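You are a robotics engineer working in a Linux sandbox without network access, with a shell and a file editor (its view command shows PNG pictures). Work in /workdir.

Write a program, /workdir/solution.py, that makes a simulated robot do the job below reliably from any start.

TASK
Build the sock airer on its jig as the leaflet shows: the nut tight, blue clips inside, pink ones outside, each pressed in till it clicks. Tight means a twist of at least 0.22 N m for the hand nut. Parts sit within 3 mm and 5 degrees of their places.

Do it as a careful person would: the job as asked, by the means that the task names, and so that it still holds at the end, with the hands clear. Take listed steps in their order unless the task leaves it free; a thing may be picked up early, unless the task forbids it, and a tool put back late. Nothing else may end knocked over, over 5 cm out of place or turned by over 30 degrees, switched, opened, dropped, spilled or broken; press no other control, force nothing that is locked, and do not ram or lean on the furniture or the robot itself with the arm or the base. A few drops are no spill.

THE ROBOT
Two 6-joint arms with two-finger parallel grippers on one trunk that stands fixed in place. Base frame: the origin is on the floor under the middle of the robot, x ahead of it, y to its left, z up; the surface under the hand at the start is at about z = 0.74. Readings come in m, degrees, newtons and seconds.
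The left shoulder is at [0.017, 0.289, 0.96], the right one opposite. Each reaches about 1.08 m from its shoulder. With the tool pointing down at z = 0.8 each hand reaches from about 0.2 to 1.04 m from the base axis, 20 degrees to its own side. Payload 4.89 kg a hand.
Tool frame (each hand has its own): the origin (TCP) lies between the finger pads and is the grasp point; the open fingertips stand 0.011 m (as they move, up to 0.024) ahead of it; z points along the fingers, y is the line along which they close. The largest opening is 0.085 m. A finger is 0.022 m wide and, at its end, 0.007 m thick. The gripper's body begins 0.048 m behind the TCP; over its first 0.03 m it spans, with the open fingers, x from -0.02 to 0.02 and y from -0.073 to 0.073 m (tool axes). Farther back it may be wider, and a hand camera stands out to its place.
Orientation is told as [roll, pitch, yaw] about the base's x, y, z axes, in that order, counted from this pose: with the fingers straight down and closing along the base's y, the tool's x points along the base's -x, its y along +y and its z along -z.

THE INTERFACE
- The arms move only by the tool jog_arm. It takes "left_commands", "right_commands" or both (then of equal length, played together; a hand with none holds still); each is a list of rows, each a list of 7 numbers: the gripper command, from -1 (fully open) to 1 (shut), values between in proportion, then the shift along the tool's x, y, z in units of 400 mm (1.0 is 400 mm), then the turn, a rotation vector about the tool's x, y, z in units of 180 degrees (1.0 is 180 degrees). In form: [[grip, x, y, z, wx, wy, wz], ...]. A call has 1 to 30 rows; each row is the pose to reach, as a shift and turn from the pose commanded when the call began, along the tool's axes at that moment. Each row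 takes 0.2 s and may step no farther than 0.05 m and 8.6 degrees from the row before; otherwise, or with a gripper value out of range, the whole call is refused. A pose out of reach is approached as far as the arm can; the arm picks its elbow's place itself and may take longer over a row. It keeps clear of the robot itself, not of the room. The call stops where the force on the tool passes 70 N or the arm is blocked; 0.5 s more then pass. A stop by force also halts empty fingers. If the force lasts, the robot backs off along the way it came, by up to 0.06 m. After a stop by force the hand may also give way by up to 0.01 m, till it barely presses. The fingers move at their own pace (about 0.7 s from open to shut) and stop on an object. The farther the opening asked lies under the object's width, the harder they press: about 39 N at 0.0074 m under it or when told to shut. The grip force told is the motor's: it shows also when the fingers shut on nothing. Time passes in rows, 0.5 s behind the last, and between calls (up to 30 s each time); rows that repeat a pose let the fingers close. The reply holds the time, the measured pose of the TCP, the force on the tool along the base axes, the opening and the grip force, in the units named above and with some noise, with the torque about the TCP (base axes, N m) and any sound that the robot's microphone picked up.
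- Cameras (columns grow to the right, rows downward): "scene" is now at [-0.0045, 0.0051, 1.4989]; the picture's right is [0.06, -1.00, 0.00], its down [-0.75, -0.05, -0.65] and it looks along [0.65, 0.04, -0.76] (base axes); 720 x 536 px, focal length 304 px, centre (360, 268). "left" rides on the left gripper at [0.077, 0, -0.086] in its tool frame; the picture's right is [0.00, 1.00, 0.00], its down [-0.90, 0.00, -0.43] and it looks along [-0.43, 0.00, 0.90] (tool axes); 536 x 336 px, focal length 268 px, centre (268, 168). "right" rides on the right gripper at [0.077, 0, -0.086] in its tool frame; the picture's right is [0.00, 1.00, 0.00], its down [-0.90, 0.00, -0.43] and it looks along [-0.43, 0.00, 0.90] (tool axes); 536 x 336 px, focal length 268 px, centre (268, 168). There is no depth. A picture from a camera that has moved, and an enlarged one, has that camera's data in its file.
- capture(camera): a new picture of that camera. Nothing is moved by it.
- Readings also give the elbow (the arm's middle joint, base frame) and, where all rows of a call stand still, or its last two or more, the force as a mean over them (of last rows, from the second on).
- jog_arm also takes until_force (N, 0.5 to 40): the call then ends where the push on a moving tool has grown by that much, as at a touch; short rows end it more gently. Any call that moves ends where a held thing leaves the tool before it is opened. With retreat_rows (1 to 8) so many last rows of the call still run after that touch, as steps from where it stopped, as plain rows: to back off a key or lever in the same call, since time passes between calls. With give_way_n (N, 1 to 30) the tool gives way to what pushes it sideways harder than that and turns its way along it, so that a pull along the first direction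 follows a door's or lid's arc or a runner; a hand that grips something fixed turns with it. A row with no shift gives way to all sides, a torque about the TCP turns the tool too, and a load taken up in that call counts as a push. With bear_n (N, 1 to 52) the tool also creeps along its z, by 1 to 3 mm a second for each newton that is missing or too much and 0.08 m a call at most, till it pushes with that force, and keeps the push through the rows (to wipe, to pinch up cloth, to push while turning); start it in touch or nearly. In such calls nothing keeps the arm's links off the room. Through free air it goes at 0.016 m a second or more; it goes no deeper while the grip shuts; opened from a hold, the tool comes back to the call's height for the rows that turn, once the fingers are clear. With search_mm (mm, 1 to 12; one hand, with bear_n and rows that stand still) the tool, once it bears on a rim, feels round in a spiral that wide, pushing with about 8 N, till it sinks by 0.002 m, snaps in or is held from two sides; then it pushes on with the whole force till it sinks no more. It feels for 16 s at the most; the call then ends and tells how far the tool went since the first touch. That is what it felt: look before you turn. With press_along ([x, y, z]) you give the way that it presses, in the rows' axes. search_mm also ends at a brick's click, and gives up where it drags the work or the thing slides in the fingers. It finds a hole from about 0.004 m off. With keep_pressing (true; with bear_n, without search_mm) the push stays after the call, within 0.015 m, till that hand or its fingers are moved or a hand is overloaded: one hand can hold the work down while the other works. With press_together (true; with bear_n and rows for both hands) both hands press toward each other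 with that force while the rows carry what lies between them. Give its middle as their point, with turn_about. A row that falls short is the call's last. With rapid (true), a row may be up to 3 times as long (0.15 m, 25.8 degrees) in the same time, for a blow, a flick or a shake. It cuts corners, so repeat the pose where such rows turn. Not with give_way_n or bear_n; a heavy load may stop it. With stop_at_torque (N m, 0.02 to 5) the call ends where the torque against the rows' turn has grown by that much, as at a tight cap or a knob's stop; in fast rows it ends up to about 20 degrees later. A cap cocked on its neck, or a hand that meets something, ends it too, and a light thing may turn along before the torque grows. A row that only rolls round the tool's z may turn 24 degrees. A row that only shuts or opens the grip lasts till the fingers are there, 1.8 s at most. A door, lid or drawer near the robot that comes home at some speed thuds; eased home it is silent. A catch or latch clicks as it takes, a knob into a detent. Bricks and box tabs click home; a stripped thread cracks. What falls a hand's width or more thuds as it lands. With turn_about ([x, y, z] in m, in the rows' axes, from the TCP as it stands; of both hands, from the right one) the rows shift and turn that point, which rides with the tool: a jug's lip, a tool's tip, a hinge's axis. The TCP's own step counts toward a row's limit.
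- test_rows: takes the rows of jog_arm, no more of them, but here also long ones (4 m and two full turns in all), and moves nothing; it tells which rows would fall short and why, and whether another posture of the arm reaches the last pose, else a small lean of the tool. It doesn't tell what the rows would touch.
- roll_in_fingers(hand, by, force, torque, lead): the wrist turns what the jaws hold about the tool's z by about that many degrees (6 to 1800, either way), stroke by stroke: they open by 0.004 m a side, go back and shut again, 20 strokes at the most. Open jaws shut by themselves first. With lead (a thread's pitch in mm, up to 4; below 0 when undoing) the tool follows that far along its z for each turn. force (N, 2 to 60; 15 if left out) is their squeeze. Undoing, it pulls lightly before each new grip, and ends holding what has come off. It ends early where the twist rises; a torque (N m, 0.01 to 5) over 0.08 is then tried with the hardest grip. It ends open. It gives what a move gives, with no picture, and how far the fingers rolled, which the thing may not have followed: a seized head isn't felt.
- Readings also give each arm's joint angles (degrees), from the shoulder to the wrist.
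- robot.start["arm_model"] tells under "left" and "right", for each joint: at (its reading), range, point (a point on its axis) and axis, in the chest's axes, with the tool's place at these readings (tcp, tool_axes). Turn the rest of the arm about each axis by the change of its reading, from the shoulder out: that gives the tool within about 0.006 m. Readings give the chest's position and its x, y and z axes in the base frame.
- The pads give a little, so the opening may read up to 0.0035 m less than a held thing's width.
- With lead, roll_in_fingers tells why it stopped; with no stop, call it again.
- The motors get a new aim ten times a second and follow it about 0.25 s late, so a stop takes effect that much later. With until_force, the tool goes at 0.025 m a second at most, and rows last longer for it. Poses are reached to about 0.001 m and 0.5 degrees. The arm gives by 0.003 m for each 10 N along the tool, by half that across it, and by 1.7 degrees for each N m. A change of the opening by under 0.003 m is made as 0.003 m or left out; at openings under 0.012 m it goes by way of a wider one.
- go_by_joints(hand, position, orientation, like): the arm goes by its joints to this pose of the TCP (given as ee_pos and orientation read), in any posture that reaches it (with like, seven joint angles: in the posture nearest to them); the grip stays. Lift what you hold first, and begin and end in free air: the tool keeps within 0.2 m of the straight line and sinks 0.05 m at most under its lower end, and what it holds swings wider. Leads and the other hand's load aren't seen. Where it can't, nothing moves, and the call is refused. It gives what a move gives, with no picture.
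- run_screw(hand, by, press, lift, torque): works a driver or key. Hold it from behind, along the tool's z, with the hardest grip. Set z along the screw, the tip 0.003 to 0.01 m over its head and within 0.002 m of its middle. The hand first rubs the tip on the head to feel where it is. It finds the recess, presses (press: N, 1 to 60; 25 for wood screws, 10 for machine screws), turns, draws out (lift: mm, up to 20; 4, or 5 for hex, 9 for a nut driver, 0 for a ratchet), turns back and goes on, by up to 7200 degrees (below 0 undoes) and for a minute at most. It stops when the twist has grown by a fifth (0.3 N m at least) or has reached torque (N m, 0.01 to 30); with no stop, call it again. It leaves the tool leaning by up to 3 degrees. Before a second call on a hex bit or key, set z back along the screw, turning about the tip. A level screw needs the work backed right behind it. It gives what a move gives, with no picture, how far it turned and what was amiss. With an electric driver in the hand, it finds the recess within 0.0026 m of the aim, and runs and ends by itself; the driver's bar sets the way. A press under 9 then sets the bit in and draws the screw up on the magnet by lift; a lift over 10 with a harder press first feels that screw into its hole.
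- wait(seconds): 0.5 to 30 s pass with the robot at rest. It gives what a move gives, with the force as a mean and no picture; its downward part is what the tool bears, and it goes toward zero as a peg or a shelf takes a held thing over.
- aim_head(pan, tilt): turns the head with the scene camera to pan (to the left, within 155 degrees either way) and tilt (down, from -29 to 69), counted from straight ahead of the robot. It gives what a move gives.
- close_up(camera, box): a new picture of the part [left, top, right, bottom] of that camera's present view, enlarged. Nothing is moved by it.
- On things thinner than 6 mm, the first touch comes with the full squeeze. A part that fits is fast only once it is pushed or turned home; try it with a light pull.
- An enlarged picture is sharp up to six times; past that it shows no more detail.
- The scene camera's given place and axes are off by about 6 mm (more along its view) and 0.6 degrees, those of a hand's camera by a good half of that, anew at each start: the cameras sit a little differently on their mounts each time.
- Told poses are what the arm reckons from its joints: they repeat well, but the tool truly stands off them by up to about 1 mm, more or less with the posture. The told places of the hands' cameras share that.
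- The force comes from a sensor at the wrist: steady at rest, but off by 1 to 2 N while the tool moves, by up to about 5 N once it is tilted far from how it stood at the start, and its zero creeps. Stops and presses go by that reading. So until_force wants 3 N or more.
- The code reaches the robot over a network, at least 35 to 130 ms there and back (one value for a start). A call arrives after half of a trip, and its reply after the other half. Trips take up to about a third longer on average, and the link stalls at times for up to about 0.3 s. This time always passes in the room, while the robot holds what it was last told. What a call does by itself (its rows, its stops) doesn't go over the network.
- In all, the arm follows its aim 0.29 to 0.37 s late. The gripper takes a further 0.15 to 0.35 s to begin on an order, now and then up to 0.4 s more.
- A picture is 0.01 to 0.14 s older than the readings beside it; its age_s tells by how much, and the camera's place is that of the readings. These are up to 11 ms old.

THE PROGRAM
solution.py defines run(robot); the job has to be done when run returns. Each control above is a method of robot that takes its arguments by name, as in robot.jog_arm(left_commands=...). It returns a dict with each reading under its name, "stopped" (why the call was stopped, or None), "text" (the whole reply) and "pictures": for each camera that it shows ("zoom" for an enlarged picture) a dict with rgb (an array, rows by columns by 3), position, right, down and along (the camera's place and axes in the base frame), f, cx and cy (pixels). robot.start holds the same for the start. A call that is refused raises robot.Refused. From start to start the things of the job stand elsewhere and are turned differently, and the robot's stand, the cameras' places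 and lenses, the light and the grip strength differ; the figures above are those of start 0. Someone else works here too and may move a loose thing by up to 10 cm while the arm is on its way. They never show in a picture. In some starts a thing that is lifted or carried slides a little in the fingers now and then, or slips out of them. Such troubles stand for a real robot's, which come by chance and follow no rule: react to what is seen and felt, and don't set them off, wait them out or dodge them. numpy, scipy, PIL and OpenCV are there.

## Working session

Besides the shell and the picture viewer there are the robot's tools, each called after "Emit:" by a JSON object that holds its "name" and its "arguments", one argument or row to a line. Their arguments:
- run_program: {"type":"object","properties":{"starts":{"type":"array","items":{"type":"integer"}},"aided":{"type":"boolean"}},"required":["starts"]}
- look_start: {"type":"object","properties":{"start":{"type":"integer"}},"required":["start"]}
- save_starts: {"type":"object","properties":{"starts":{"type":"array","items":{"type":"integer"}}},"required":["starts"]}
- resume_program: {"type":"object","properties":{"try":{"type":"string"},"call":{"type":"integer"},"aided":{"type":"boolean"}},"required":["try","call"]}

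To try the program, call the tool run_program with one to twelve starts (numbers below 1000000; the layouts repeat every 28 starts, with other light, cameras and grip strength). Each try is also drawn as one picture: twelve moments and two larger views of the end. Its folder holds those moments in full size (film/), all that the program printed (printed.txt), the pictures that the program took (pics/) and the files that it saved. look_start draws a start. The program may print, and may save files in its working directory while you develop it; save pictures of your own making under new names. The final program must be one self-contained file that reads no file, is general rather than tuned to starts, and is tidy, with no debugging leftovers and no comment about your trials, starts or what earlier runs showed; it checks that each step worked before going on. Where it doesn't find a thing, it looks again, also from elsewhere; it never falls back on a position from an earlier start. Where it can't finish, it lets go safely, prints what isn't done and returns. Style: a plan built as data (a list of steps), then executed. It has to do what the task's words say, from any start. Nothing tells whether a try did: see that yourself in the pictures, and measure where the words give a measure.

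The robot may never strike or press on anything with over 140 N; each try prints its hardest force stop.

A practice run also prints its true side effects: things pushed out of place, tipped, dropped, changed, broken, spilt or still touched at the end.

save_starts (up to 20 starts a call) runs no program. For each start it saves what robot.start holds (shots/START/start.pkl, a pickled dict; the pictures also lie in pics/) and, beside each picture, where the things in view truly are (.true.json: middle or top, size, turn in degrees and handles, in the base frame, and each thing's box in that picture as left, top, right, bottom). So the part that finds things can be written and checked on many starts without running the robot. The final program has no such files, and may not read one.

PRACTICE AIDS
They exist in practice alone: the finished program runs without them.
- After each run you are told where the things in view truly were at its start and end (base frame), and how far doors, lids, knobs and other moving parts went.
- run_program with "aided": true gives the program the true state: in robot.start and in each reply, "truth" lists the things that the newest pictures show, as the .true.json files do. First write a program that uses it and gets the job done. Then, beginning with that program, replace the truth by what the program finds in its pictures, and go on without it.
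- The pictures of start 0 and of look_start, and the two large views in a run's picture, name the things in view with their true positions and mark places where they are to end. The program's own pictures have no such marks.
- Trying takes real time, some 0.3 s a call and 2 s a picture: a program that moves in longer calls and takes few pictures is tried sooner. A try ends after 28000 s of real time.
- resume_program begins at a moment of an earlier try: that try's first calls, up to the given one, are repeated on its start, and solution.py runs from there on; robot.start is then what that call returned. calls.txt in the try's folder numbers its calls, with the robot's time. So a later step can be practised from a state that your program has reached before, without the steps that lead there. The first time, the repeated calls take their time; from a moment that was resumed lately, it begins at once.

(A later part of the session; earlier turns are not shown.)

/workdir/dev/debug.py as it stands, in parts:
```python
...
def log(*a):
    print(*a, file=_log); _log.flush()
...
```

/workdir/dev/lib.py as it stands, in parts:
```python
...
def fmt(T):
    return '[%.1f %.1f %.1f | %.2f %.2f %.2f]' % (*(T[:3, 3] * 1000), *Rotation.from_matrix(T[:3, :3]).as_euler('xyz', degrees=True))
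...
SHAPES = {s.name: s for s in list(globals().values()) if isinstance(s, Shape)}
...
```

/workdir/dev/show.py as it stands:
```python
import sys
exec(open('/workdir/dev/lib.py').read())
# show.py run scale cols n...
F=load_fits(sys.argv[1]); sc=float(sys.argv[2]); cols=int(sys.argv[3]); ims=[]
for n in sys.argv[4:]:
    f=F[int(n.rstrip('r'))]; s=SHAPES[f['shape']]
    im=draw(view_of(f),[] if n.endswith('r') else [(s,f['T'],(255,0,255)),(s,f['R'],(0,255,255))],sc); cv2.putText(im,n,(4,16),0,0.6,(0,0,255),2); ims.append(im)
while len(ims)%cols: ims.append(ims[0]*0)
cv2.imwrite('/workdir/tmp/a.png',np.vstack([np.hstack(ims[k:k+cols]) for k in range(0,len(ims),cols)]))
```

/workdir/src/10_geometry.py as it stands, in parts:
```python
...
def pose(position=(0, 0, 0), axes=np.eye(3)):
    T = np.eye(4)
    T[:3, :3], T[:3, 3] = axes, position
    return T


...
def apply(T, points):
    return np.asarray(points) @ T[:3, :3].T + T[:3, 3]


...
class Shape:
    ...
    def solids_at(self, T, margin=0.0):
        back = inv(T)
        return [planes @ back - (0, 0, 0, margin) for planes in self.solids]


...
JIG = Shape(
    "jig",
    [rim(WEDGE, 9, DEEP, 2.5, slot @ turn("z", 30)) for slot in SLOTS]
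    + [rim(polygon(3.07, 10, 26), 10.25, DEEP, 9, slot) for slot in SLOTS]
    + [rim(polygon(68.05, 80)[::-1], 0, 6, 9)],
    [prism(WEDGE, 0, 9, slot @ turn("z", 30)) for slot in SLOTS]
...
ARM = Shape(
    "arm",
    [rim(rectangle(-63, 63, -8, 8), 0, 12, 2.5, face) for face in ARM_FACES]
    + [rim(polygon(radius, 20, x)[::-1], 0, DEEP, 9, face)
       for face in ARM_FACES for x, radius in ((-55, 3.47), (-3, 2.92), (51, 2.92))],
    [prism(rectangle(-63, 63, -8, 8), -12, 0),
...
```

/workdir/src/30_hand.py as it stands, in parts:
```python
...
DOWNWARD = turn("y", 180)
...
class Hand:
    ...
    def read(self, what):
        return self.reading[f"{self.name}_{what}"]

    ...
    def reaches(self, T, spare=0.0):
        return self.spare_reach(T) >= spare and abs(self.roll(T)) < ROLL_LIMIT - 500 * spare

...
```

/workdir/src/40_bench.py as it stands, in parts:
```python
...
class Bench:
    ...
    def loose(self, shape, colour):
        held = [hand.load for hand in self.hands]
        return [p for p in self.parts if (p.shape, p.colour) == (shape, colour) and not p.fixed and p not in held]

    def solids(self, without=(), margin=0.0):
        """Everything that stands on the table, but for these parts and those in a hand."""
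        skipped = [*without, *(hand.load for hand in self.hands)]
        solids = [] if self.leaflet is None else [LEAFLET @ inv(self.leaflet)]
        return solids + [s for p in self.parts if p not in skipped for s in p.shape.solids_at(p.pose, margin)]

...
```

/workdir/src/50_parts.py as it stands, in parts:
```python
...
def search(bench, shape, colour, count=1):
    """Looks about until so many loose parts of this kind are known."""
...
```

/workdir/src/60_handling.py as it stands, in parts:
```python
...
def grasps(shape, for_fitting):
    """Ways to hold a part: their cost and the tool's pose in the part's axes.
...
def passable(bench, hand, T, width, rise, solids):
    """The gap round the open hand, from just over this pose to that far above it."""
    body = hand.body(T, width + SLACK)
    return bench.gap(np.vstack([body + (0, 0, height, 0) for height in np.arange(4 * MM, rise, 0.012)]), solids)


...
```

Emit:
{"name": "run_program", "arguments": {
  "starts": [2,4,5,7,8,9,11,12],
  "aided": true
}}

```text
start 2: the program ran to its end; ended at 1019 s after 409 calls; force stops 0; side effects: none; picture: runs/022_start2/film.png
truly, at the start (base frame, m): airer arm middle [0.782, 0.242, 0.747], turned -33.0 degrees; airer arm middle [0.818, 0.489, 0.747], turned 16.0 degrees; airer arm middle [0.644, 0.389, 0.747], turned -83.0 degrees; airer arm middle [0.785, 0.346, 0.747], turned -25.0 degrees; airer arm middle [0.762, 0.438, 0.747], turned 2.0 degrees; airer arm middle [0.578, 0.133, 0.747], turned -119.0 degrees; sock clip middle [0.956, -0.239, 0.778], turned 17.0 degrees; sock clip middle [0.906, -0.254, 0.778], turned 17.0 degrees; sock clip middle [0.843, -0.225, 0.778], turned 17.0 degrees; sock clip middle [0.943, -0.195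, 0.778], turned 17.0 degrees; sock clip middle [0.817, -0.137, 0.778], turned 17.0 degrees; sock clip middle [0.83, -0.181, 0.778], turned 17.0 degrees; sock clip middle [0.866, -0.122, 0.778], turned 17.0 degrees; sock clip middle [0.893, -0.21, 0.778], turned 17.0 degrees; sock clip middle [0.93, -0.151, 0.778], turned 17.0 degrees; sock clip middle [0.88, -0.166, 0.778], turned 17.0 degrees
truly, at the end (base frame, m): airer arm middle [0.847, 0.011, 0.825], turned -28.0 degrees; airer arm middle [0.778, -0.031, 0.825], turned -87.0 degrees; airer arm middle [0.705, 0.008, 0.825], turned -149.0 degrees; airer arm middle [0.845, 0.091, 0.825], turned 31.0 degrees; airer arm middle [0.705, 0.09, 0.825], turned 151.0 degrees; airer arm middle [0.775, 0.131, 0.825], turned 90.0 degrees; sock clip middle [0.844, 0.012, 0.854], turned -28.0 degrees; sock clip middle [0.778, -0.028, 0.854], turned 93.0 degrees; sock clip middle [0.843, 0.09, 0.854], turned 32.0 degrees; sock clip middle [0.708, 0.01, 0.854], turned 31.0 degrees; sock clip middle [0.775, 0.128, 0.854], turned 90.0 degrees; sock clip middle [0.708, 0.089, 0.854], turned -29.0 degrees; sock clip middle [0.889, 0.118, 0.854], turned 31.0 degrees; sock clip middle [0.892, -0.013, 0.854], turned -28.0 degrees; sock clip middle [0.78, -0.082, 0.854], turned 93.0 degrees; sock clip middle [0.662, -0.018, 0.854], turned 31.0 degrees
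square up the airer again: an arm is not made out on the jig
The airer is built.

start 4: the program ran to its end; ended at 215 s after 112 calls; force stops 0; side effects: sa arm5 is still touched; picture: runs/022_start4/film.png
truly, at the start (base frame, m): airer arm middle [0.537, 0.1, 0.747], turned 4.0 degrees; airer arm middle [0.677, 0.156, 0.747], turned 13.0 degrees; airer arm middle [0.596, 0.277, 0.747], turned -1.0 degrees; airer arm middle [0.71, 0.227, 0.747], turned 13.0 degrees; airer arm middle [0.45, 0.029, 0.747], turned -23.0 degrees; airer arm middle [0.712, 0.368, 0.747], turned -51.0 degrees; sock clip middle [0.788, -0.36, 0.778], turned 34.0 degrees; sock clip middle [0.745, -0.39, 0.778], turned 34.0 degrees; sock clip middle [0.677, -0.381, 0.778], turned 34.0 degrees; sock clip middle [0.762, -0.322, 0.778], turned 34.0 degrees; sock clip middle [0.625, -0.305, 0.778], turned 34.0 degrees; sock clip middle [0.651, -0.343, 0.778], turned 34.0 degrees; sock clip middle [0.668, -0.276, 0.778], turned 34.0 degrees; sock clip middle [0.72, -0.352, 0.778], turned 34.0 degrees; sock clip middle [0.736, -0.284, 0.778], turned 34.0 degrees; sock clip middle [0.694, -0.314, 0.778], turned 34.0 degrees
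truly, at the end (base frame, m): airer arm middle [0.695, -0.141, 0.825], turned -30.0 degrees; airer arm middle [0.695, -0.06, 0.825], turned 29.0 degrees; airer arm middle [0.596, 0.277, 0.747], turned -1.0 degrees; airer arm middle [0.71, 0.227, 0.747], turned 13.0 degrees; airer arm middle [0.625, -0.022, 0.895], turned -91.0 degrees; airer arm middle [0.712, 0.368, 0.747], turned -51.0 degrees; sock clip middle [0.788, -0.36, 0.778], turned 34.0 degrees; sock clip middle [0.745, -0.39, 0.778], turned 34.0 degrees; sock clip middle [0.677, -0.381, 0.778], turned 34.0 degrees; sock clip middle [0.762, -0.322, 0.778], turned 34.0 degrees; sock clip middle [0.625, -0.305, 0.778], turned 34.0 degrees; sock clip middle [0.651, -0.343, 0.778], turned 34.0 degrees; sock clip middle [0.668, -0.276, 0.778], turned 34.0 degrees; sock clip middle [0.72, -0.352, 0.778], turned 34.0 degrees; sock clip middle [0.736, -0.284, 0.778], turned 34.0 degrees; sock clip middle [0.694, -0.314, 0.778], turned 34.0 degrees
fit arm 3: the left hand has no free way
fit arm 3: the left hand did not get where it was sent: None
fit arm 3: the left hand did not get where it was sent: None
Not done: fit arm 3, fit arm 4, fit arm 5, fit arm 6, start the nut, tighten the nut, square up the airer, fit blue clip 1, fit blue clip 2, fit blue clip 3, fit blue clip 4, fit blue clip 5, fit blue clip 6, fit pink clip 1, fit pink clip 2, fit pink clip 3, fit pink clip 4, fit pink clip 5, fit pink clip 6, square up the airer again

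start 5: the program ran to its end; ended at 267 s after 144 calls; force stops 0; side effects: sa arm4 is still touched; picture: runs/022_start5/film.png
truly, at the start (base frame, m): airer arm middle [0.829, 0.167, 0.747], turned -4.0 degrees; airer arm middle [0.847, 0.313, 0.747], turned -80.0 degrees; airer arm middle [0.779, 0.274, 0.747], turned -87.0 degrees; airer arm middle [0.587, 0.338, 0.747], turned 18.0 degrees; airer arm middle [0.651, 0.202, 0.747], turned -144.0 degrees; airer arm middle [0.688, 0.443, 0.747], turned -67.0 degrees; sock clip middle [0.694, -0.308, 0.778], turned -37.0 degrees; sock clip middle [0.653, -0.277, 0.778], turned -37.0 degrees; sock clip middle [0.638, -0.209, 0.778], turned -37.0 degrees; sock clip middle [0.722, -0.271, 0.778], turned -37.0 degrees; sock clip middle [0.693, -0.135, 0.778], turned -37.0 degrees; sock clip middle [0.666, -0.172, 0.778], turned -37.0 degrees; sock clip middle [0.735, -0.166, 0.778], turned -37.0 degrees; sock clip middle [0.68, -0.24, 0.778], turned -37.0 degrees; sock clip middle [0.749, -0.234, 0.778], turned -37.0 degrees; sock clip middle [0.708, -0.203, 0.778], turned -37.0 degrees
truly, at the end (base frame, m): airer arm middle [0.829, 0.167, 0.747], turned -4.0 degrees; airer arm middle [0.776, 0.081, 0.825], turned 90.0 degrees; airer arm middle [0.846, 0.039, 0.825], turned 29.0 degrees; airer arm middle [0.706, 0.041, 0.879], turned 149.0 degrees; airer arm middle [0.845, -0.04, 0.825], turned -30.0 degrees; sock clip middle [0.694, -0.308, 0.778], turned -37.0 degrees; sock clip middle [0.653, -0.277, 0.778], turned -37.0 degrees; sock clip middle [0.638, -0.209, 0.778], turned -37.0 degrees; sock clip middle [0.722, -0.271, 0.778], turned -37.0 degrees; sock clip middle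 [0.693, -0.135, 0.778], turned -37.0 degrees; sock clip middle [0.666, -0.172, 0.778], turned -37.0 degrees; sock clip middle [0.735, -0.166, 0.778], turned -37.0 degrees; sock clip middle [0.68, -0.24, 0.778], turned -37.0 degrees; sock clip middle [0.749, -0.234, 0.778], turned -37.0 degrees; sock clip middle [0.708, -0.203, 0.778], turned -37.0 degrees; sock clip middle [0.611, -0.246, 0.778], turned -37.0 degrees
fit arm 4: the airer jig is not made out under the green arm
fit arm 4: the airer jig is not made out under the green arm
fit arm 4: the airer jig is not made out under the green arm
Not done: fit arm 4, fit arm 5, fit arm 6, start the nut, tighten the nut, square up the airer, fit blue clip 1, fit blue clip 2, fit blue clip 3, fit blue clip 4, fit blue clip 5, fit blue clip 6, fit pink clip 1, fit pink clip 2, fit pink clip 3, fit pink clip 4, fit pink clip 5, fit pink clip 6, square up the airer again

start 7: the program ran to its end; ended at 362 s after 244 calls; force stops 0; side effects: sa arm1 is still touched; picture: runs/022_start7/film.png
truly, at the start (base frame, m): airer arm middle [0.688, 0.349, 0.747], turned -12.0 degrees; airer arm middle [0.877, 0.137, 0.747], turned 40.0 degrees; airer arm middle [0.764, 0.231, 0.747], turned 8.0 degrees; airer arm middle [0.91, 0.28, 0.747], turned 28.0 degrees; airer arm middle [0.675, 0.086, 0.747], turned 57.0 degrees; airer arm middle [0.789, 0.419, 0.747], turned 78.0 degrees; sock clip middle [0.807, -0.415, 0.778], turned -13.0 degrees; sock clip middle [0.756, -0.404, 0.778], turned -13.0 degrees; sock clip middle [0.716, -0.347, 0.778], turned -13.0 degrees; sock clip middle [0.817, -0.37, 0.778], turned -13.0 degrees; sock clip middle [0.736, -0.258, 0.778], turned -13.0 degrees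; sock clip middle [0.726, -0.303, 0.778], turned -13.0 degrees; sock clip middle [0.787, -0.269, 0.778], turned -13.0 degrees; sock clip middle [0.766, -0.359, 0.778], turned -13.0 degrees; sock clip middle [0.827, -0.326, 0.778], turned -13.0 degrees; sock clip middle [0.777, -0.314, 0.778], turned -13.0 degrees
truly, at the end (base frame, m): airer arm middle [0.827, 0.03, 0.893], turned 88.0 degrees; airer arm middle [0.827, 0.044, 0.825], turned 89.0 degrees; airer arm middle [0.895, -0.01, 0.825], turned 30.0 degrees; airer arm middle [0.895, -0.091, 0.825], turned -30.0 degrees; airer arm middle [0.675, 0.086, 0.747], turned 57.0 degrees; airer arm middle [0.789, 0.419, 0.747], turned 78.0 degrees; sock clip middle [0.807, -0.415, 0.778], turned -13.0 degrees; sock clip middle [0.756, -0.404, 0.778], turned -13.0 degrees; sock clip middle [0.716, -0.347, 0.778], turned -13.0 degrees; sock clip middle [0.817, -0.37, 0.778], turned -13.0 degrees; sock clip middle [0.736, -0.258, 0.778], turned -13.0 degrees; sock clip middle [0.726, -0.303, 0.778], turned -13.0 degrees; sock clip middle [0.787, -0.269, 0.778], turned -13.0 degrees; sock clip middle [0.766, -0.359, 0.778], turned -13.0 degrees; sock clip middle [0.827, -0.326, 0.778], turned -13.0 degrees; sock clip middle [0.777, -0.314, 0.778], turned -13.0 degrees
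fit arm 3: the green arm stops 4 mm over its seat
fit arm 3: the arm does not lie in its place
fit arm 3: the airer jig is not made out under the green arm
Not done: fit arm 3, fit arm 4, fit arm 5, fit arm 6, start the nut, tighten the nut, square up the airer, fit blue clip 1, fit blue clip 2, fit blue clip 3, fit blue clip 4, fit blue clip 5, fit blue clip 6, fit pink clip 1, fit pink clip 2, fit pink clip 3, fit pink clip 4, fit pink clip 5, fit pink clip 6, square up the airer again

start 8: the program ran to its end; ended at 962 s after 404 calls; force stops 0; side effects: none; picture: runs/022_start8/film.png
truly, at the start (base frame, m): airer arm middle [0.816, -0.023, 0.747], turned 7.0 degrees; airer arm middle [0.472, 0.124, 0.747], turned 1.0 degrees; airer arm middle [0.657, 0.177, 0.747], turned -14.0 degrees; airer arm middle [0.794, 0.089, 0.747], turned 0.0 degrees; airer arm middle [0.538, 0.268, 0.747], turned -11.0 degrees; airer arm middle [0.533, 0.404, 0.747], turned -150.0 degrees; sock clip middle [0.681, -0.45, 0.778], turned -2.0 degrees; sock clip middle [0.629, -0.448, 0.778], turned -2.0 degrees; sock clip middle [0.579, -0.4, 0.778], turned -2.0 degrees; sock clip middle [0.683, -0.404, 0.778], turned -2.0 degrees; sock clip middle [0.582, -0.308, 0.778], turned -2.0 degrees; sock clip middle [0.581, -0.354, 0.778], turned -2.0 degrees; sock clip middle [0.634, -0.31, 0.778], turned -2.0 degrees; sock clip middle [0.631, -0.402, 0.778], turned -2.0 degrees; sock clip middle [0.685, -0.359, 0.778], turned -2.0 degrees; sock clip middle [0.633, -0.356, 0.778], turned -2.0 degrees
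truly, at the end (base frame, m): airer arm middle [0.695, -0.14, 0.825], turned -29.0 degrees; airer arm middle [0.555, -0.059, 0.825], turned 151.0 degrees; airer arm middle [0.625, -0.019, 0.825], turned 91.0 degrees; airer arm middle [0.695, -0.059, 0.825], turned 31.0 degrees; airer arm middle [0.555, -0.141, 0.825], turned -149.0 degrees; airer arm middle [0.625, -0.181, 0.825], turned -89.0 degrees; sock clip middle [0.557, -0.14, 0.854], turned 32.0 degrees; sock clip middle [0.557, -0.061, 0.854], turned -29.0 degrees; sock clip middle [0.624, -0.178, 0.854], turned 90.0 degrees; sock clip middle [0.625, -0.022, 0.854], turned 92.0 degrees; sock clip middle [0.692, -0.139, 0.854], turned -29.0 degrees; sock clip middle [0.692, -0.06, 0.854], turned 31.0 degrees; sock clip middle [0.738, -0.032, 0.854], turned 32.0 degrees; sock clip middle [0.511, -0.168, 0.854], turned 32.0 degrees; sock clip middle [0.51, -0.034, 0.854], turned -29.0 degrees; sock clip middle [0.624, 0.032, 0.854], turned 91.0 degrees
fit blue clip 3: the right hand did not get where it was sent: stopped in row 7 (right hand): the held thing left the tool; the commanded pose is now the measured one
The airer is built.

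start 9: the program ran to its end; ended at 264 s after 132 calls; force stops 0; side effects: sa arm5 is still touched; picture: runs/022_start9/film.png
truly, at the start (base frame, m): airer arm middle [0.575, 0.164, 0.747], turned 171.0 degrees; airer arm middle [0.787, 0.206, 0.747], turned 147.0 degrees; airer arm middle [0.815, 0.277, 0.747], turned 2.0 degrees; airer arm middle [0.959, -0.037, 0.747], turned -32.0 degrees; airer arm middle [0.723, 0.373, 0.747], turned 153.0 degrees; airer arm middle [0.841, 0.394, 0.747], turned -114.0 degrees; sock clip middle [0.795, -0.349, 0.778], turned -15.0 degrees; sock clip middle [0.744, -0.336, 0.778], turned -15.0 degrees; sock clip middle [0.706, -0.278, 0.778], turned -15.0 degrees; sock clip middle [0.806, -0.305, 0.778], turned -15.0 degrees; sock clip middle [0.729, -0.189, 0.778], turned -15.0 degrees; sock clip middle [0.717, -0.234, 0.778], turned -15.0 degrees; sock clip middle [0.779, -0.203, 0.778], turned -15.0 degrees; sock clip middle [0.756, -0.292, 0.778], turned -15.0 degrees; sock clip middle [0.818, -0.26, 0.778], turned -15.0 degrees; sock clip middle [0.767, -0.247, 0.778], turned -15.0 degrees
truly, at the end (base frame, m): airer arm middle [0.775, 0.081, 0.825], turned 90.0 degrees; airer arm middle [0.855, 0.189, 0.747], turned 147.0 degrees; airer arm middle [0.844, 0.04, 0.825], turned 30.0 degrees; airer arm middle [0.959, -0.037, 0.747], turned -32.0 degrees; airer arm middle [0.705, 0.041, 0.879], turned 149.0 degrees; airer arm middle [0.841, 0.394, 0.747], turned -114.0 degrees; sock clip middle [0.795, -0.349, 0.778], turned -15.0 degrees; sock clip middle [0.744, -0.336, 0.778], turned -15.0 degrees; sock clip middle [0.706, -0.278, 0.778], turned -15.0 degrees; sock clip middle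 [0.806, -0.305, 0.778], turned -15.0 degrees; sock clip middle [0.729, -0.189, 0.778], turned -15.0 degrees; sock clip middle [0.717, -0.234, 0.778], turned -15.0 degrees; sock clip middle [0.779, -0.203, 0.778], turned -15.0 degrees; sock clip middle [0.756, -0.292, 0.778], turned -15.0 degrees; sock clip middle [0.818, -0.26, 0.778], turned -15.0 degrees; sock clip middle [0.767, -0.247, 0.778], turned -15.0 degrees
fit arm 3: the airer jig is not made out under the green arm
fit arm 3: the airer jig is not made out under the green arm
fit arm 3: the airer jig is not made out under the green arm
Not done: fit arm 3, fit arm 4, fit arm 5, fit arm 6, start the nut, tighten the nut, square up the airer, fit blue clip 1, fit blue clip 2, fit blue clip 3, fit blue clip 4, fit blue clip 5, fit blue clip 6, fit pink clip 1, fit pink clip 2, fit pink clip 3, fit pink clip 4, fit pink clip 5, fit pink clip 6, square up the airer again

start 11: the program ran to its end; ended at 381 s after 162 calls; force stops 0; side effects: none; picture: runs/022_start11/film.png
truly, at the start (base frame, m): airer arm middle [0.777, 0.11, 0.747], turned -14.0 degrees; airer arm middle [0.584, 0.169, 0.747], turned -159.0 degrees; airer arm middle [0.522, 0.03, 0.747], turned -176.0 degrees; airer arm middle [0.728, 0.189, 0.747], turned -151.0 degrees; airer arm middle [0.69, 0.356, 0.747], turned 85.0 degrees; airer arm middle [0.562, 0.339, 0.747], turned 84.0 degrees; sock clip middle [0.719, -0.455, 0.778], turned -34.0 degrees; sock clip middle [0.676, -0.426, 0.778], turned -34.0 degrees; sock clip middle [0.659, -0.358, 0.778], turned -34.0 degrees; sock clip middle [0.745, -0.417, 0.778], turned -34.0 degrees; sock clip middle [0.711, -0.282, 0.778], turned -34.0 degrees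; sock clip middle [0.685, -0.32, 0.778], turned -34.0 degrees; sock clip middle [0.754, -0.312, 0.778], turned -34.0 degrees; sock clip middle [0.702, -0.388, 0.778], turned -34.0 degrees; sock clip middle [0.771, -0.379, 0.778], turned -34.0 degrees; sock clip middle [0.728, -0.35, 0.778], turned -34.0 degrees
truly, at the end (base frame, m): airer arm middle [0.777, 0.11, 0.747], turned -14.0 degrees; airer arm middle [0.725, 0.031, 0.825], turned 90.0 degrees; airer arm middle [0.654, -0.009, 0.825], turned 150.0 degrees; airer arm middle [0.795, -0.01, 0.825], turned 30.0 degrees; airer arm middle [0.724, -0.131, 0.825], turned -91.0 degrees; airer arm middle [0.655, -0.091, 0.825], turned -150.0 degrees; sock clip middle [0.719, -0.455, 0.778], turned -34.0 degrees; sock clip middle [0.676, -0.426, 0.778], turned -34.0 degrees; sock clip middle [0.659, -0.358, 0.778], turned -34.0 degrees; sock clip middle [0.745, -0.417, 0.778], turned -34.0 degrees; sock clip middle [0.711, -0.282, 0.778], turned -34.0 degrees; sock clip middle [0.685, -0.32, 0.778], turned -34.0 degrees; sock clip middle [0.754, -0.312, 0.778], turned -34.0 degrees; sock clip middle [0.702, -0.388, 0.778], turned -34.0 degrees; sock clip middle [0.771, -0.379, 0.778], turned -34.0 degrees; sock clip middle [0.728, -0.35, 0.778], turned -34.0 degrees
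fit arm 6: no hand can take the green arm to its place
fit arm 6: no hand can take the green arm to its place
fit arm 6: no hand can take the green arm to its place
Not done: fit arm 6, start the nut, tighten the nut, square up the airer, fit blue clip 1, fit blue clip 2, fit blue clip 3, fit blue clip 4, fit blue clip 5, fit blue clip 6, fit pink clip 1, fit pink clip 2, fit pink clip 3, fit pink clip 4, fit pink clip 5, fit pink clip 6, square up the airer again

start 12: the program ran to its end; ended at 166 s after 82 calls; force stops 0; side effects: sa arm6 is still touched; picture: runs/022_start12/film.png
truly, at the start (base frame, m): airer arm middle [0.612, 0.179, 0.747], turned 143.0 degrees; airer arm middle [0.78, 0.449, 0.747], turned -33.0 degrees; airer arm middle [0.625, 0.273, 0.747], turned 22.0 degrees; airer arm middle [0.653, 0.36, 0.747], turned 168.0 degrees; airer arm middle [0.884, 0.334, 0.747], turned 62.0 degrees; airer arm middle [0.772, 0.186, 0.747], turned -81.0 degrees; sock clip middle [0.776, -0.335, 0.778], turned 3.0 degrees; sock clip middle [0.724, -0.338, 0.778], turned 3.0 degrees; sock clip middle [0.669, -0.295, 0.778], turned 3.0 degrees; sock clip middle [0.773, -0.289, 0.778], turned 3.0 degrees; sock clip middle [0.664, -0.203, 0.778], turned 3.0 degrees; sock clip middle [0.667, -0.249, 0.778], turned 3.0 degrees; sock clip middle [0.716, -0.2, 0.778], turned 3.0 degrees; sock clip middle [0.721, -0.292, 0.778], turned 3.0 degrees; sock clip middle [0.771, -0.243, 0.778], turned 3.0 degrees; sock clip middle [0.719, -0.246, 0.778], turned 3.0 degrees
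truly, at the end (base frame, m): airer arm middle [0.612, 0.179, 0.747], turned 143.0 degrees; airer arm middle [0.845, -0.041, 0.891], turned -30.0 degrees; sock clip middle [0.776, -0.335, 0.778], turned 3.0 degrees; sock clip middle [0.724, -0.338, 0.778], turned 3.0 degrees; sock clip middle [0.669, -0.295, 0.778], turned 3.0 degrees; sock clip middle [0.773, -0.289, 0.778], turned 3.0 degrees; sock clip middle [0.664, -0.203, 0.778], turned 3.0 degrees; sock clip middle [0.667, -0.249, 0.778], turned 3.0 degrees; sock clip middle [0.716, -0.2, 0.778], turned 3.0 degrees; sock clip middle [0.721, -0.292, 0.778], turned 3.0 degrees; sock clip middle [0.771, -0.243, 0.778], turned 3.0 degrees; sock clip middle [0.719, -0.246, 0.778], turned 3.0 degrees; sock clip middle [0.672, -0.34, 0.778], turned 3.0 degrees; sock clip middle [0.768, -0.197, 0.778], turned 3.0 degrees; hand nut middle [0.994, 0.004, 0.752], turned -132.0 degrees; airer hub middle [0.775, 0.0, 0.793], turned -90.0 degrees
fit arm 1: the left hand has no free way
fit arm 1: the green arm is not made out in the fingers
fit arm 1: the green arm is not made out in the fingers
Not done: fit arm 1, fit arm 2, fit arm 3, fit arm 4, fit arm 5, fit arm 6, start the nut, tighten the nut, square up the airer, fit blue clip 1, fit blue clip 2, fit blue clip 3, fit blue clip 4, fit blue clip 5, fit blue clip 6, fit pink clip 1, fit pink clip 2, fit pink clip 3, fit pink clip 4, fit pink clip 5, fit pink clip 6, square up the airer again
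```

```bash
cd /workdir && python dev/sum.py 022
```

```text
022_start2 last: 406 square up the airer again | grip 38 | snaps 19 26 19 19 19 19 19 19 19 26 19 19 | survey 1.41 -0.16 0.45 | REAL 809 s, cpu 39 s
     83 arm 3: 2p 1l
     152 start the nut: 2p 1l
     297 pink 1: 1p 2l
     378 pink 6: 1p 2l
     400 square up the airer again !! an arm is not made out on the jig
022_start4 last: 108 arm 3 | grip 37 | snaps  | survey  | REAL 149 s, cpu 12 s
     87 arm 3 !! the left hand has no free way
     87 arm 3: 2p 0l
     104 arm 3 !! None
     108 arm 3 !! None
022_start5 last: 137 arm 4 | grip 29 | snaps  | survey  | REAL 188 s, cpu 14 s
     112 arm 4 !! the airer jig is not made out under the green arm
     127 arm 4 !! the airer jig is not made out under the green arm
     137 arm 4 !! the airer jig is not made out under the green arm
022_start7 last: 216 arm 3 | grip 44 | snaps  | survey  | REAL 306 s, cpu 21 s
     91 arm 3 !! the green arm stops 4 mm over its seat
     91 arm 3: 1p 9l
     188 arm 3 !! the arm does not lie in its place
     188 arm 3: 0p 3l
     216 arm 3 !! the airer jig is not made out under the green arm
022_start8 last: 391 square up the airer again | grip 41 | snaps 19 19 19 26 19 19 26 26 26 19 26 19 | survey 2.10 0.45 1.02 0.43 | REAL 817 s, cpu 40 s
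     57 arm 1: 2p 1l
     233 blue 3 heard: thud 
     233 blue 3 !! stopped in row 7 (right hand): the held thing left the tool
022_start9 last: 122 arm 3 | grip 32 | snaps  | survey  | REAL 174 s, cpu 14 s
     60 arm 1: 2p 1l
     101 arm 3 !! the airer jig is not made out under the green arm
     114 arm 3 !! the airer jig is not made out under the green arm
     122 arm 3 !! the airer jig is not made out under the green arm
022_start11 last: 160 arm 6 | grip 39 | snaps  | survey  | REAL 311 s, cpu 80 s
     57 arm 1: 2p 1l
     154 arm 6 !! no hand can take the green arm to its place
     157 arm 6 !! no hand can take the green arm to its place
     160 arm 6 !! no hand can take the green arm to its place
022_start12 last: 77 arm 1 | grip 35 | snaps  | survey  | REAL 106 s, cpu 10 s
     59 arm 1 !! the left hand has no free way
     72 arm 1 !! the green arm is not made out in the fingers
     77 arm 1 !! the green arm is not made out in the fingers
```

```bash
cd /workdir && s() { sed -n "/CHECKPOINT $2 /,/CHECKPOINT $3 /p" runs/022_start$1/log.txt | grep -E "$4" | cut -c1-${5:-170}; }; echo == 4; s 4 87 108 "ROUTE|PICK|MEAS|LINE|TROUBLE|    t" | tail -12; echo == 12; s 12 59 77 "PICK|MEAS|LINE|TROUBLE|fit .* arm|TRUTH" | tail -9; echo == 5; s 5 112 127 "PICK|MEAS|LINE|TROUBLE|fit .* jig" ; echo == 9; s 9 101 114 "PICK|MEAS|LINE|TROUBLE|fit .* jig"; echo == 7; s 7 91 188 "PICK|MEAS|LINE|TROUBLE|fit .* jig|force': 4" | head -9
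```

```text
== 4
CHOOSE_ROUTE -> cost 3 left green arm at [451.5 -26.2 751.3 | 0.00 -0.00 -22.96] tool [444.1 -23.0 765.8 | 0.00 -0.00 -22.96] hold [-8.0 0.0 14.5 | 0.00 0.00 0.00] rolls 
    t181.4 l 2  [0.4578, 0.0242, 0.9757] [0.0, -0.1, -22.9] F [0.2, 0.3, -0.1] w 0.0284 0.1 
    t183.4 l 6  [0.4433, -0.0223, 0.7892] [0.0, -0.1, -22.9] F [0.5, -0.2, 0.1] w 0.0284 0.1 
    t188.9 l 8 {'until_force': 5} [0.4447, -0.0224, 0.7664] [0.4, 0.1, -22.9] F [0.7, 0.3, 0.4] w 0.0284 0.1 
    t190.4 l 2  [0.4447, -0.0223, 0.7664] [0.4, 0.1, -22.9] F [0.4, 0.4, 0.3] w 0.016 37.1 
    t191.8 l 3 {'until_force': 15} [0.4446, -0.0223, 0.7803] [0.4, 0.1, -22.9] F [0.5, 0.3, 0.1] w 0.016 36.9 
PICK -> [-7.4 0.0 15.1 | 0.00 0.00 0.00] key [47.64  0.   27.09]
TROUBLE the left hand has no free way
    t196.9 l 10 {'until_force': 15} [0.4439, -0.0221, 0.8174] [0.4, 1.1, -22.9] F [-1.5, 1.4, -8.0] w 0.016 36.7 
    t203.2 l 22  [0.6249, -0.0238, 0.8852] [-0.6, -0.6, 89.5] F [-4.9, 13.2, 15.5] w 0.016 36.5 
TROUBLE the left hand did not get where it was sent: None
    t207.1 l 10 {'until_force': 15} [0.6248, -0.027, 0.9189] [-1.0, 0.3, 89.7] F [0.7, 0.1, -0.4] w 0.016 36.8 
== 12
  fit 44 arm green [772.2 185.9 751.3 | -0.00 -0.00 -81.06] seen 0.99 of 129 f 404
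  fit 45 arm green [771.3 191.6 751.3 | 0.00 0.00 98.93] seen 0.77 of 133 f 404
PICK -> [-7.8 0.0 16.2 | 0.00 6.00 0.00] key [48.18  0.   22.35]
TROUBLE the left hand has no free way
   TRUTH airer arm [0.771, 0.186, 0.762] -81.0 tilt 0 [0.754, 0.769]
  fit 46 arm green [844.4 -39.1 866.3 | -0.39 -0.18 -30.60] seen 0.12 of 172 f 268
  fit 47 arm green [849.9 -42.2 865.4 | -0.43 3.76 -30.57] seen 0.14 of 169 f 268
TROUBLE the green arm is not made out in the fingers
   TRUTH airer arm [0.845, -0.04, 0.858] -30.0 tilt 33 [0.818, 0.899]
== 5
PICK -> [8.2 -0.0 14.1 | 0.00 -0.00 180.00] key [-46.85   0.    26.13]
MEASURE_HOLD -> [8.4 0.0 13.9 | -0.01 0.14 -179.93] key [-46.62  -0.03  25.74]
  fit 86 jig None [774.8 0.6 817.5 | -0.00 0.00 -30.73] seen 1.00 of 22 f 313
MEASURE_HOLD -> [8.4 0.0 13.7 | -0.01 0.13 -179.90] key [-46.59  -0.05  25.6 ]
  fit 89 jig None [774.8 0.6 817.5 | -0.00 0.00 -32.73] seen 0.00 of 11 f 304
TROUBLE the airer jig is not made out under the green arm
== 9
PICK -> [8.5 -0.0 14.4 | 0.00 -0.00 180.00] key [-46.46   0.    26.43]
MEASURE_HOLD -> [8.6 -0.0 15.1 | -0.00 0.62 179.89] key [-46.49   0.08  26.47]
  fit 85 jig None [774.9 -0.1 817.7 | 0.00 -0.00 29.86] seen 0.83 of 23 f 320
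MEASURE_HOLD -> [8.6 -0.0 15.2 | 0.00 0.64 179.90] key [-46.56   0.06  26.54]
  fit 88 jig None [774.9 -0.1 817.7 | 0.00 -0.00 29.86] seen 0.00 of 9 f 303
TROUBLE the airer jig is not made out under the green arm
== 7
PICK -> [8.4 0.0 14.5 | 0.00 0.00 0.00] key [63.45  0.   26.51]
MEASURE_HOLD -> [10.0 0.2 20.3 | 0.04 -8.33 -0.40] key [62.68 -0.21 40.09]
  fit 73 jig None [824.5 -51.3 817.5 | -0.00 0.00 -29.68] seen 0.89 of 72 f 295
MEASURE_HOLD -> [10.9 0.0 19.4 | 0.02 -11.29 -0.32] key [62.53 -0.27 41.9 ]
  fit 76 jig None [824.6 -51.7 817.5 | -0.00 0.00 -29.05] seen 0.86 of 86 f 268
LINE_UP -> in seat frame [0.3 0.3 13.5 | 0.04 0.51 -0.54] key err [ 0.21  0.81 13.98]
    t203.4 l 28 {'until_force': 4} [0.823, 0.0449, 0.8533] [-0.1, 12.1, 90.1] F [0.4, 0.2, -0.1] w 0.0159 44.0 stopped in row 12 (left hand): touch
MEASURE_HOLD -> [6.6 0.0 18.9 | 0.05 -12.70 -0.46] key [57.6  -0.4  42.65]
  fit 79 jig None [824.9 -50.9 817.5 | -0.00 0.00 -29.35] seen 0.91 of 80 f 268
```

```bash
cd /workdir && sed -n "/CHECKPOINT 91 /,/CHECKPOINT 216 /p" runs/022_start7/log.txt | grep -E "MEAS|TRUTH|force': 4|ENGAGE" | sed "s/{'until_force': 4}//; s/ F \[.*//; s/MEASURE_HOLD ->//" | cut -c1-90 | sed -n '4,12p;26,34p'; grep -E "fit 7[1-8] arm" runs/022_start7/log.txt | cut -c1-110; python dev/show.py 022_start7 1.1 3 71 74 77
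```

```text
 [6.6 0.0 18.9 | 0.05 -12.70 -0.46] key [57.6  -0.4  42.65]
 [7.4 0.0 17.5 | 0.06 -14.28 -0.48] key [57.77 -0.4  42.68]
    t213.3 l 28  [0.8245, 0.042, 0.8513] [0.3, 14.1, 90.2]
 [7.5 0.0 18.7 | 0.03 -14.99 -0.41] key [57.51 -0.34 44.53]
 [7.1 0.0 18.2 | -0.00 -14.58 -0.28] key [57.27 -0.21 43.67]
    t222.6 l 28  [0.8239, 0.0426, 0.8506] [-0.3, 14.6, 90.4]
 [6.7 0.0 18.5 | 0.03 -15.28 -0.42] key [56.63 -0.33 44.53]
 [7.7 0.1 17.0 | -0.04 -13.96 -0.12] key [58.2  -0.01 41.93]
    t234.7 l 28  [0.8249, 0.0412, 0.8547] [-0.2, 14.3, 90.4]
 [8.4 0.2 15.2 | -0.01 -13.04 -0.23] key [59.29 -0.05 39.34]
    t286.2 l 28  [0.8253, 0.0409, 0.8468] [-0.3, 11.9, 89.9]
   TRUTH airer arm [0.825, 0.042, 0.841] 90.0 tilt 3 [0.831, 0.851]
 [5.4 0.1 15.9 | -0.02 -10.85 -0.18] key [57.19 -0.07 38.04]
 [5.6 0.1 15.6 | -0.04 -10.94 -0.13] key [57.35 -0.03 37.78]
    t299.0 l 28  [0.8257, 0.038, 0.8541] [-0.4, 10.9, 89.2]
 [5.3 0.1 16.3 | -0.04 -9.82 -0.13] key [57.45 -0.04 37.46]
 [5.7 0.1 15.5 | -0.06 -9.78 -0.05] key [57.83  0.06 36.71]
    t306.6 l 28  [0.8256, 0.0375, 0.8559] [-0.4, 9.4, 89.7]
  fit 71 arm green [824.9 36.3 858.8 | -0.00 -5.51 90.15] seen 0.40 of 166 f 295
  fit 72 arm green [824.9 32.7 858.3 | -0.04 -8.43 90.50] seen 0.50 of 166 f 295
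  fit 74 arm green [823.9 24.1 843.5 | -0.27 -2.48 90.27] seen 0.51 of 164 f 268
  fit 75 arm green [823.9 27.3 843.7 | -0.27 -0.64 90.21] seen 0.51 of 164 f 268
  fit 77 arm green [823.6 27.6 856.4 | -0.06 -2.68 91.08] seen 0.57 of 164 f 268
  fit 78 arm green [823.5 33.6 857.1 | -0.06 -1.10 91.07] seen 0.62 of 160 f 268
```

View /workdir/tmp/a.png

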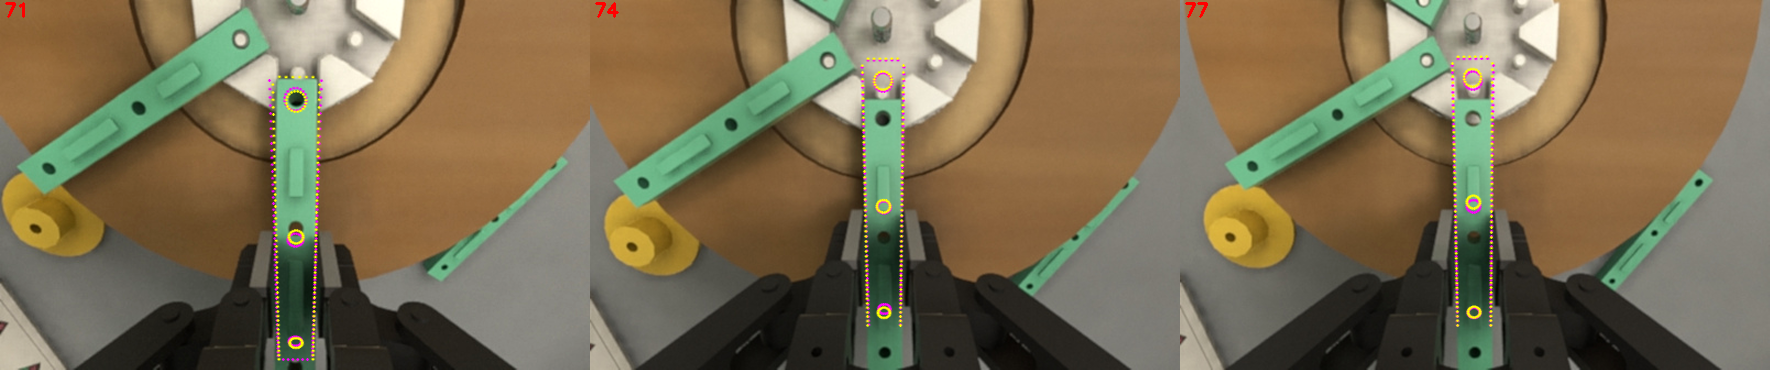

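```bash
cd /workdir && sed -n "/CHECKPOINT 233 /,/ENGAGE/p" runs/022_start8/log.txt | grep -E "thud|STOCK|ROUTE|fit .* clip blue" | cut -c1-130; python - <<'EOF'
import re,glob,numpy as np
D=[];seen={'arm':[],'nut':[],'clip':[]}; nj=[]
for f in glob.glob('/workdir/runs/02[12]_*/log.txt'):
    L=open(f).read().split('\n'); J=[]
    for i,l in enumerate(L):
        if l.startswith('MEASURE_HOLD'):
            m=[re.search(r'fit \d+ (\w+) .* seen ([\d.]+)',x) for x in L[i-2:i]]; m=[x for x in m if x]
            seen[m[-1][1]].append(max(float(x[2]) for x in m))
            m=re.search(r'jig None \[(\S+) (\S+) \S+ \| \S+ \S+ (\S+)\] seen (\S+) of (\d+)',L[i+1])
            if m: J.append([float(x) for x in m.groups()])
        if l.startswith(('LINE_UP','TROUBLE')):
            if len(J)==2 and 'start7' not in f: D.append(np.subtract(*J)[:3]); nj.append((int(J[0][4]),int(J[1][4])))
            J=[]
print('first-second look', np.percentile(np.abs(D),[50,90],axis=0).round(2), len(D)); print(sorted(nj)[:14])
for k,v in seen.items(): print(k,len(v),np.percentile(v,[0,5,25,50,90]).round(2))
EOF
cat >> dev/lib.py <<'EOF'
import io, zlib, types
def load_bench(run, call):
    cls = dict(Grasp=Grasp, Bench=Bench, Hand=Hand, Part=Part, View=View, **{'S' + n: s for n, s in SHAPES.items()})
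    class U(pickle.Unpickler):
        def persistent_load(self, k):
            return None if k == 'robot' else np.zeros(k[1], np.float32) if isinstance(k, tuple) else cls[k]
    return U(io.BytesIO(zlib.decompress(pickle.load(open(f'/workdir/runs/{run}/checkpoints.pkl', 'rb'))[call][1]))).load()
EOF
python - <<'EOF'
exec(open('/workdir/dev/lib.py').read())
b=load_bench('022_start11',154); p=b.loose(ARM,'green')[0]
print(fmt(p.pose),fmt(b.jig.pose),np.linalg.norm(apply(p.pose,[(-.063,-.008,0),(0,-.008,0),(.063,-.008,0)])[:,:2]-b.jig.pose[:2,3],axis=1))
for name,sol in (('all',b.solids([p])),('jig',JIG.solids_at(b.jig.pose))):
    r=sorted(((passable(b,b.hands[0],p.pose@G,.016,.1,sol),fmt(G@DOWNWARD)) for c,G in grasps(ARM,False) if b.hands[0].reaches(p.pose@G,.006)),reverse=True)[:2]; print(name,r)
EOF
```

```text
CHOOSE_ROUTE -> cost 4 right blue clip at [579.5 -400.3 809.8 | -0.00 -0.00 -2.21] tool [579.5 -400.3 813.3 | -0.00 -0.00 -2.21] h
  fit 161 clip blue [579.7 -400.6 809.8 | -0.00 -0.00 -1.87] seen 0.96 of 140 f 1096
  fit 162 clip blue [579.7 -400.6 809.8 | -0.00 -0.01 -1.94] seen 0.92 of 140 f 1096
    t611.3 r 23  [0.5814, -0.3851, 0.9602] [0.3, -0.4, 1.9] F [-0.6, 0.5, -1.6] w 0.0 33.2 heard: thud | stopped in row 7 (right h
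CHOOSE_ROUTE -> cost 2 right blue clip at [683.4 -404.3 809.8 | -0.00 -0.00 -2.21] tool [683.4 -404.3 813.3 | -0.00 -0.00 -2.21] h
  fit 163 clip blue [683.4 -404.6 809.8 | -0.00 -0.00 -2.02] seen 0.94 of 140 f 1106
  fit 164 clip blue [683.4 -404.6 809.8 | -0.00 -0.00 -2.21] seen 0.95 of 140 f 1106
first-second look [[0.1  0.1  0.15]
 [0.3  0.22 0.87]] 49
[(19, 10), (19, 11), (21, 9), (21, 10), (22, 11), (23, 9), (44, 45), (45, 50), (48, 46), (54, 53), (67, 63), (82, 83), (83, 76), (84, 89)]
arm 121 [0.5  0.58 0.86 0.92 0.97]
nut 8 [0.83 0.84 0.88 0.9  0.92]
clip 72 [0.66 0.7  0.72 0.76 0.92]
[777.6 109.6 751.8 | 0.00 -0.00 -14.13] [724.5 -49.9 817.8 | 0.00 -0.00 29.74] [0.167 0.16  0.177]
all [(np.float64(-0.0068353391344854394), '[-69.7 2.6 17.9 | -17.62 -46.63 13.00]'), (np.float64(-0.0074100290232602985), '[-68.4 2.9 18.9 | -15.96 -40.88 10.60]')]
jig [(np.float64(-0.003183682142861785), '[59.8 3.8 19.5 | -12.26 11.73 -2.53]'), (np.float64(-0.0049276064275386305), '[57.9 3.8 18.7 | -12.06 5.87 -1.25]')]
```

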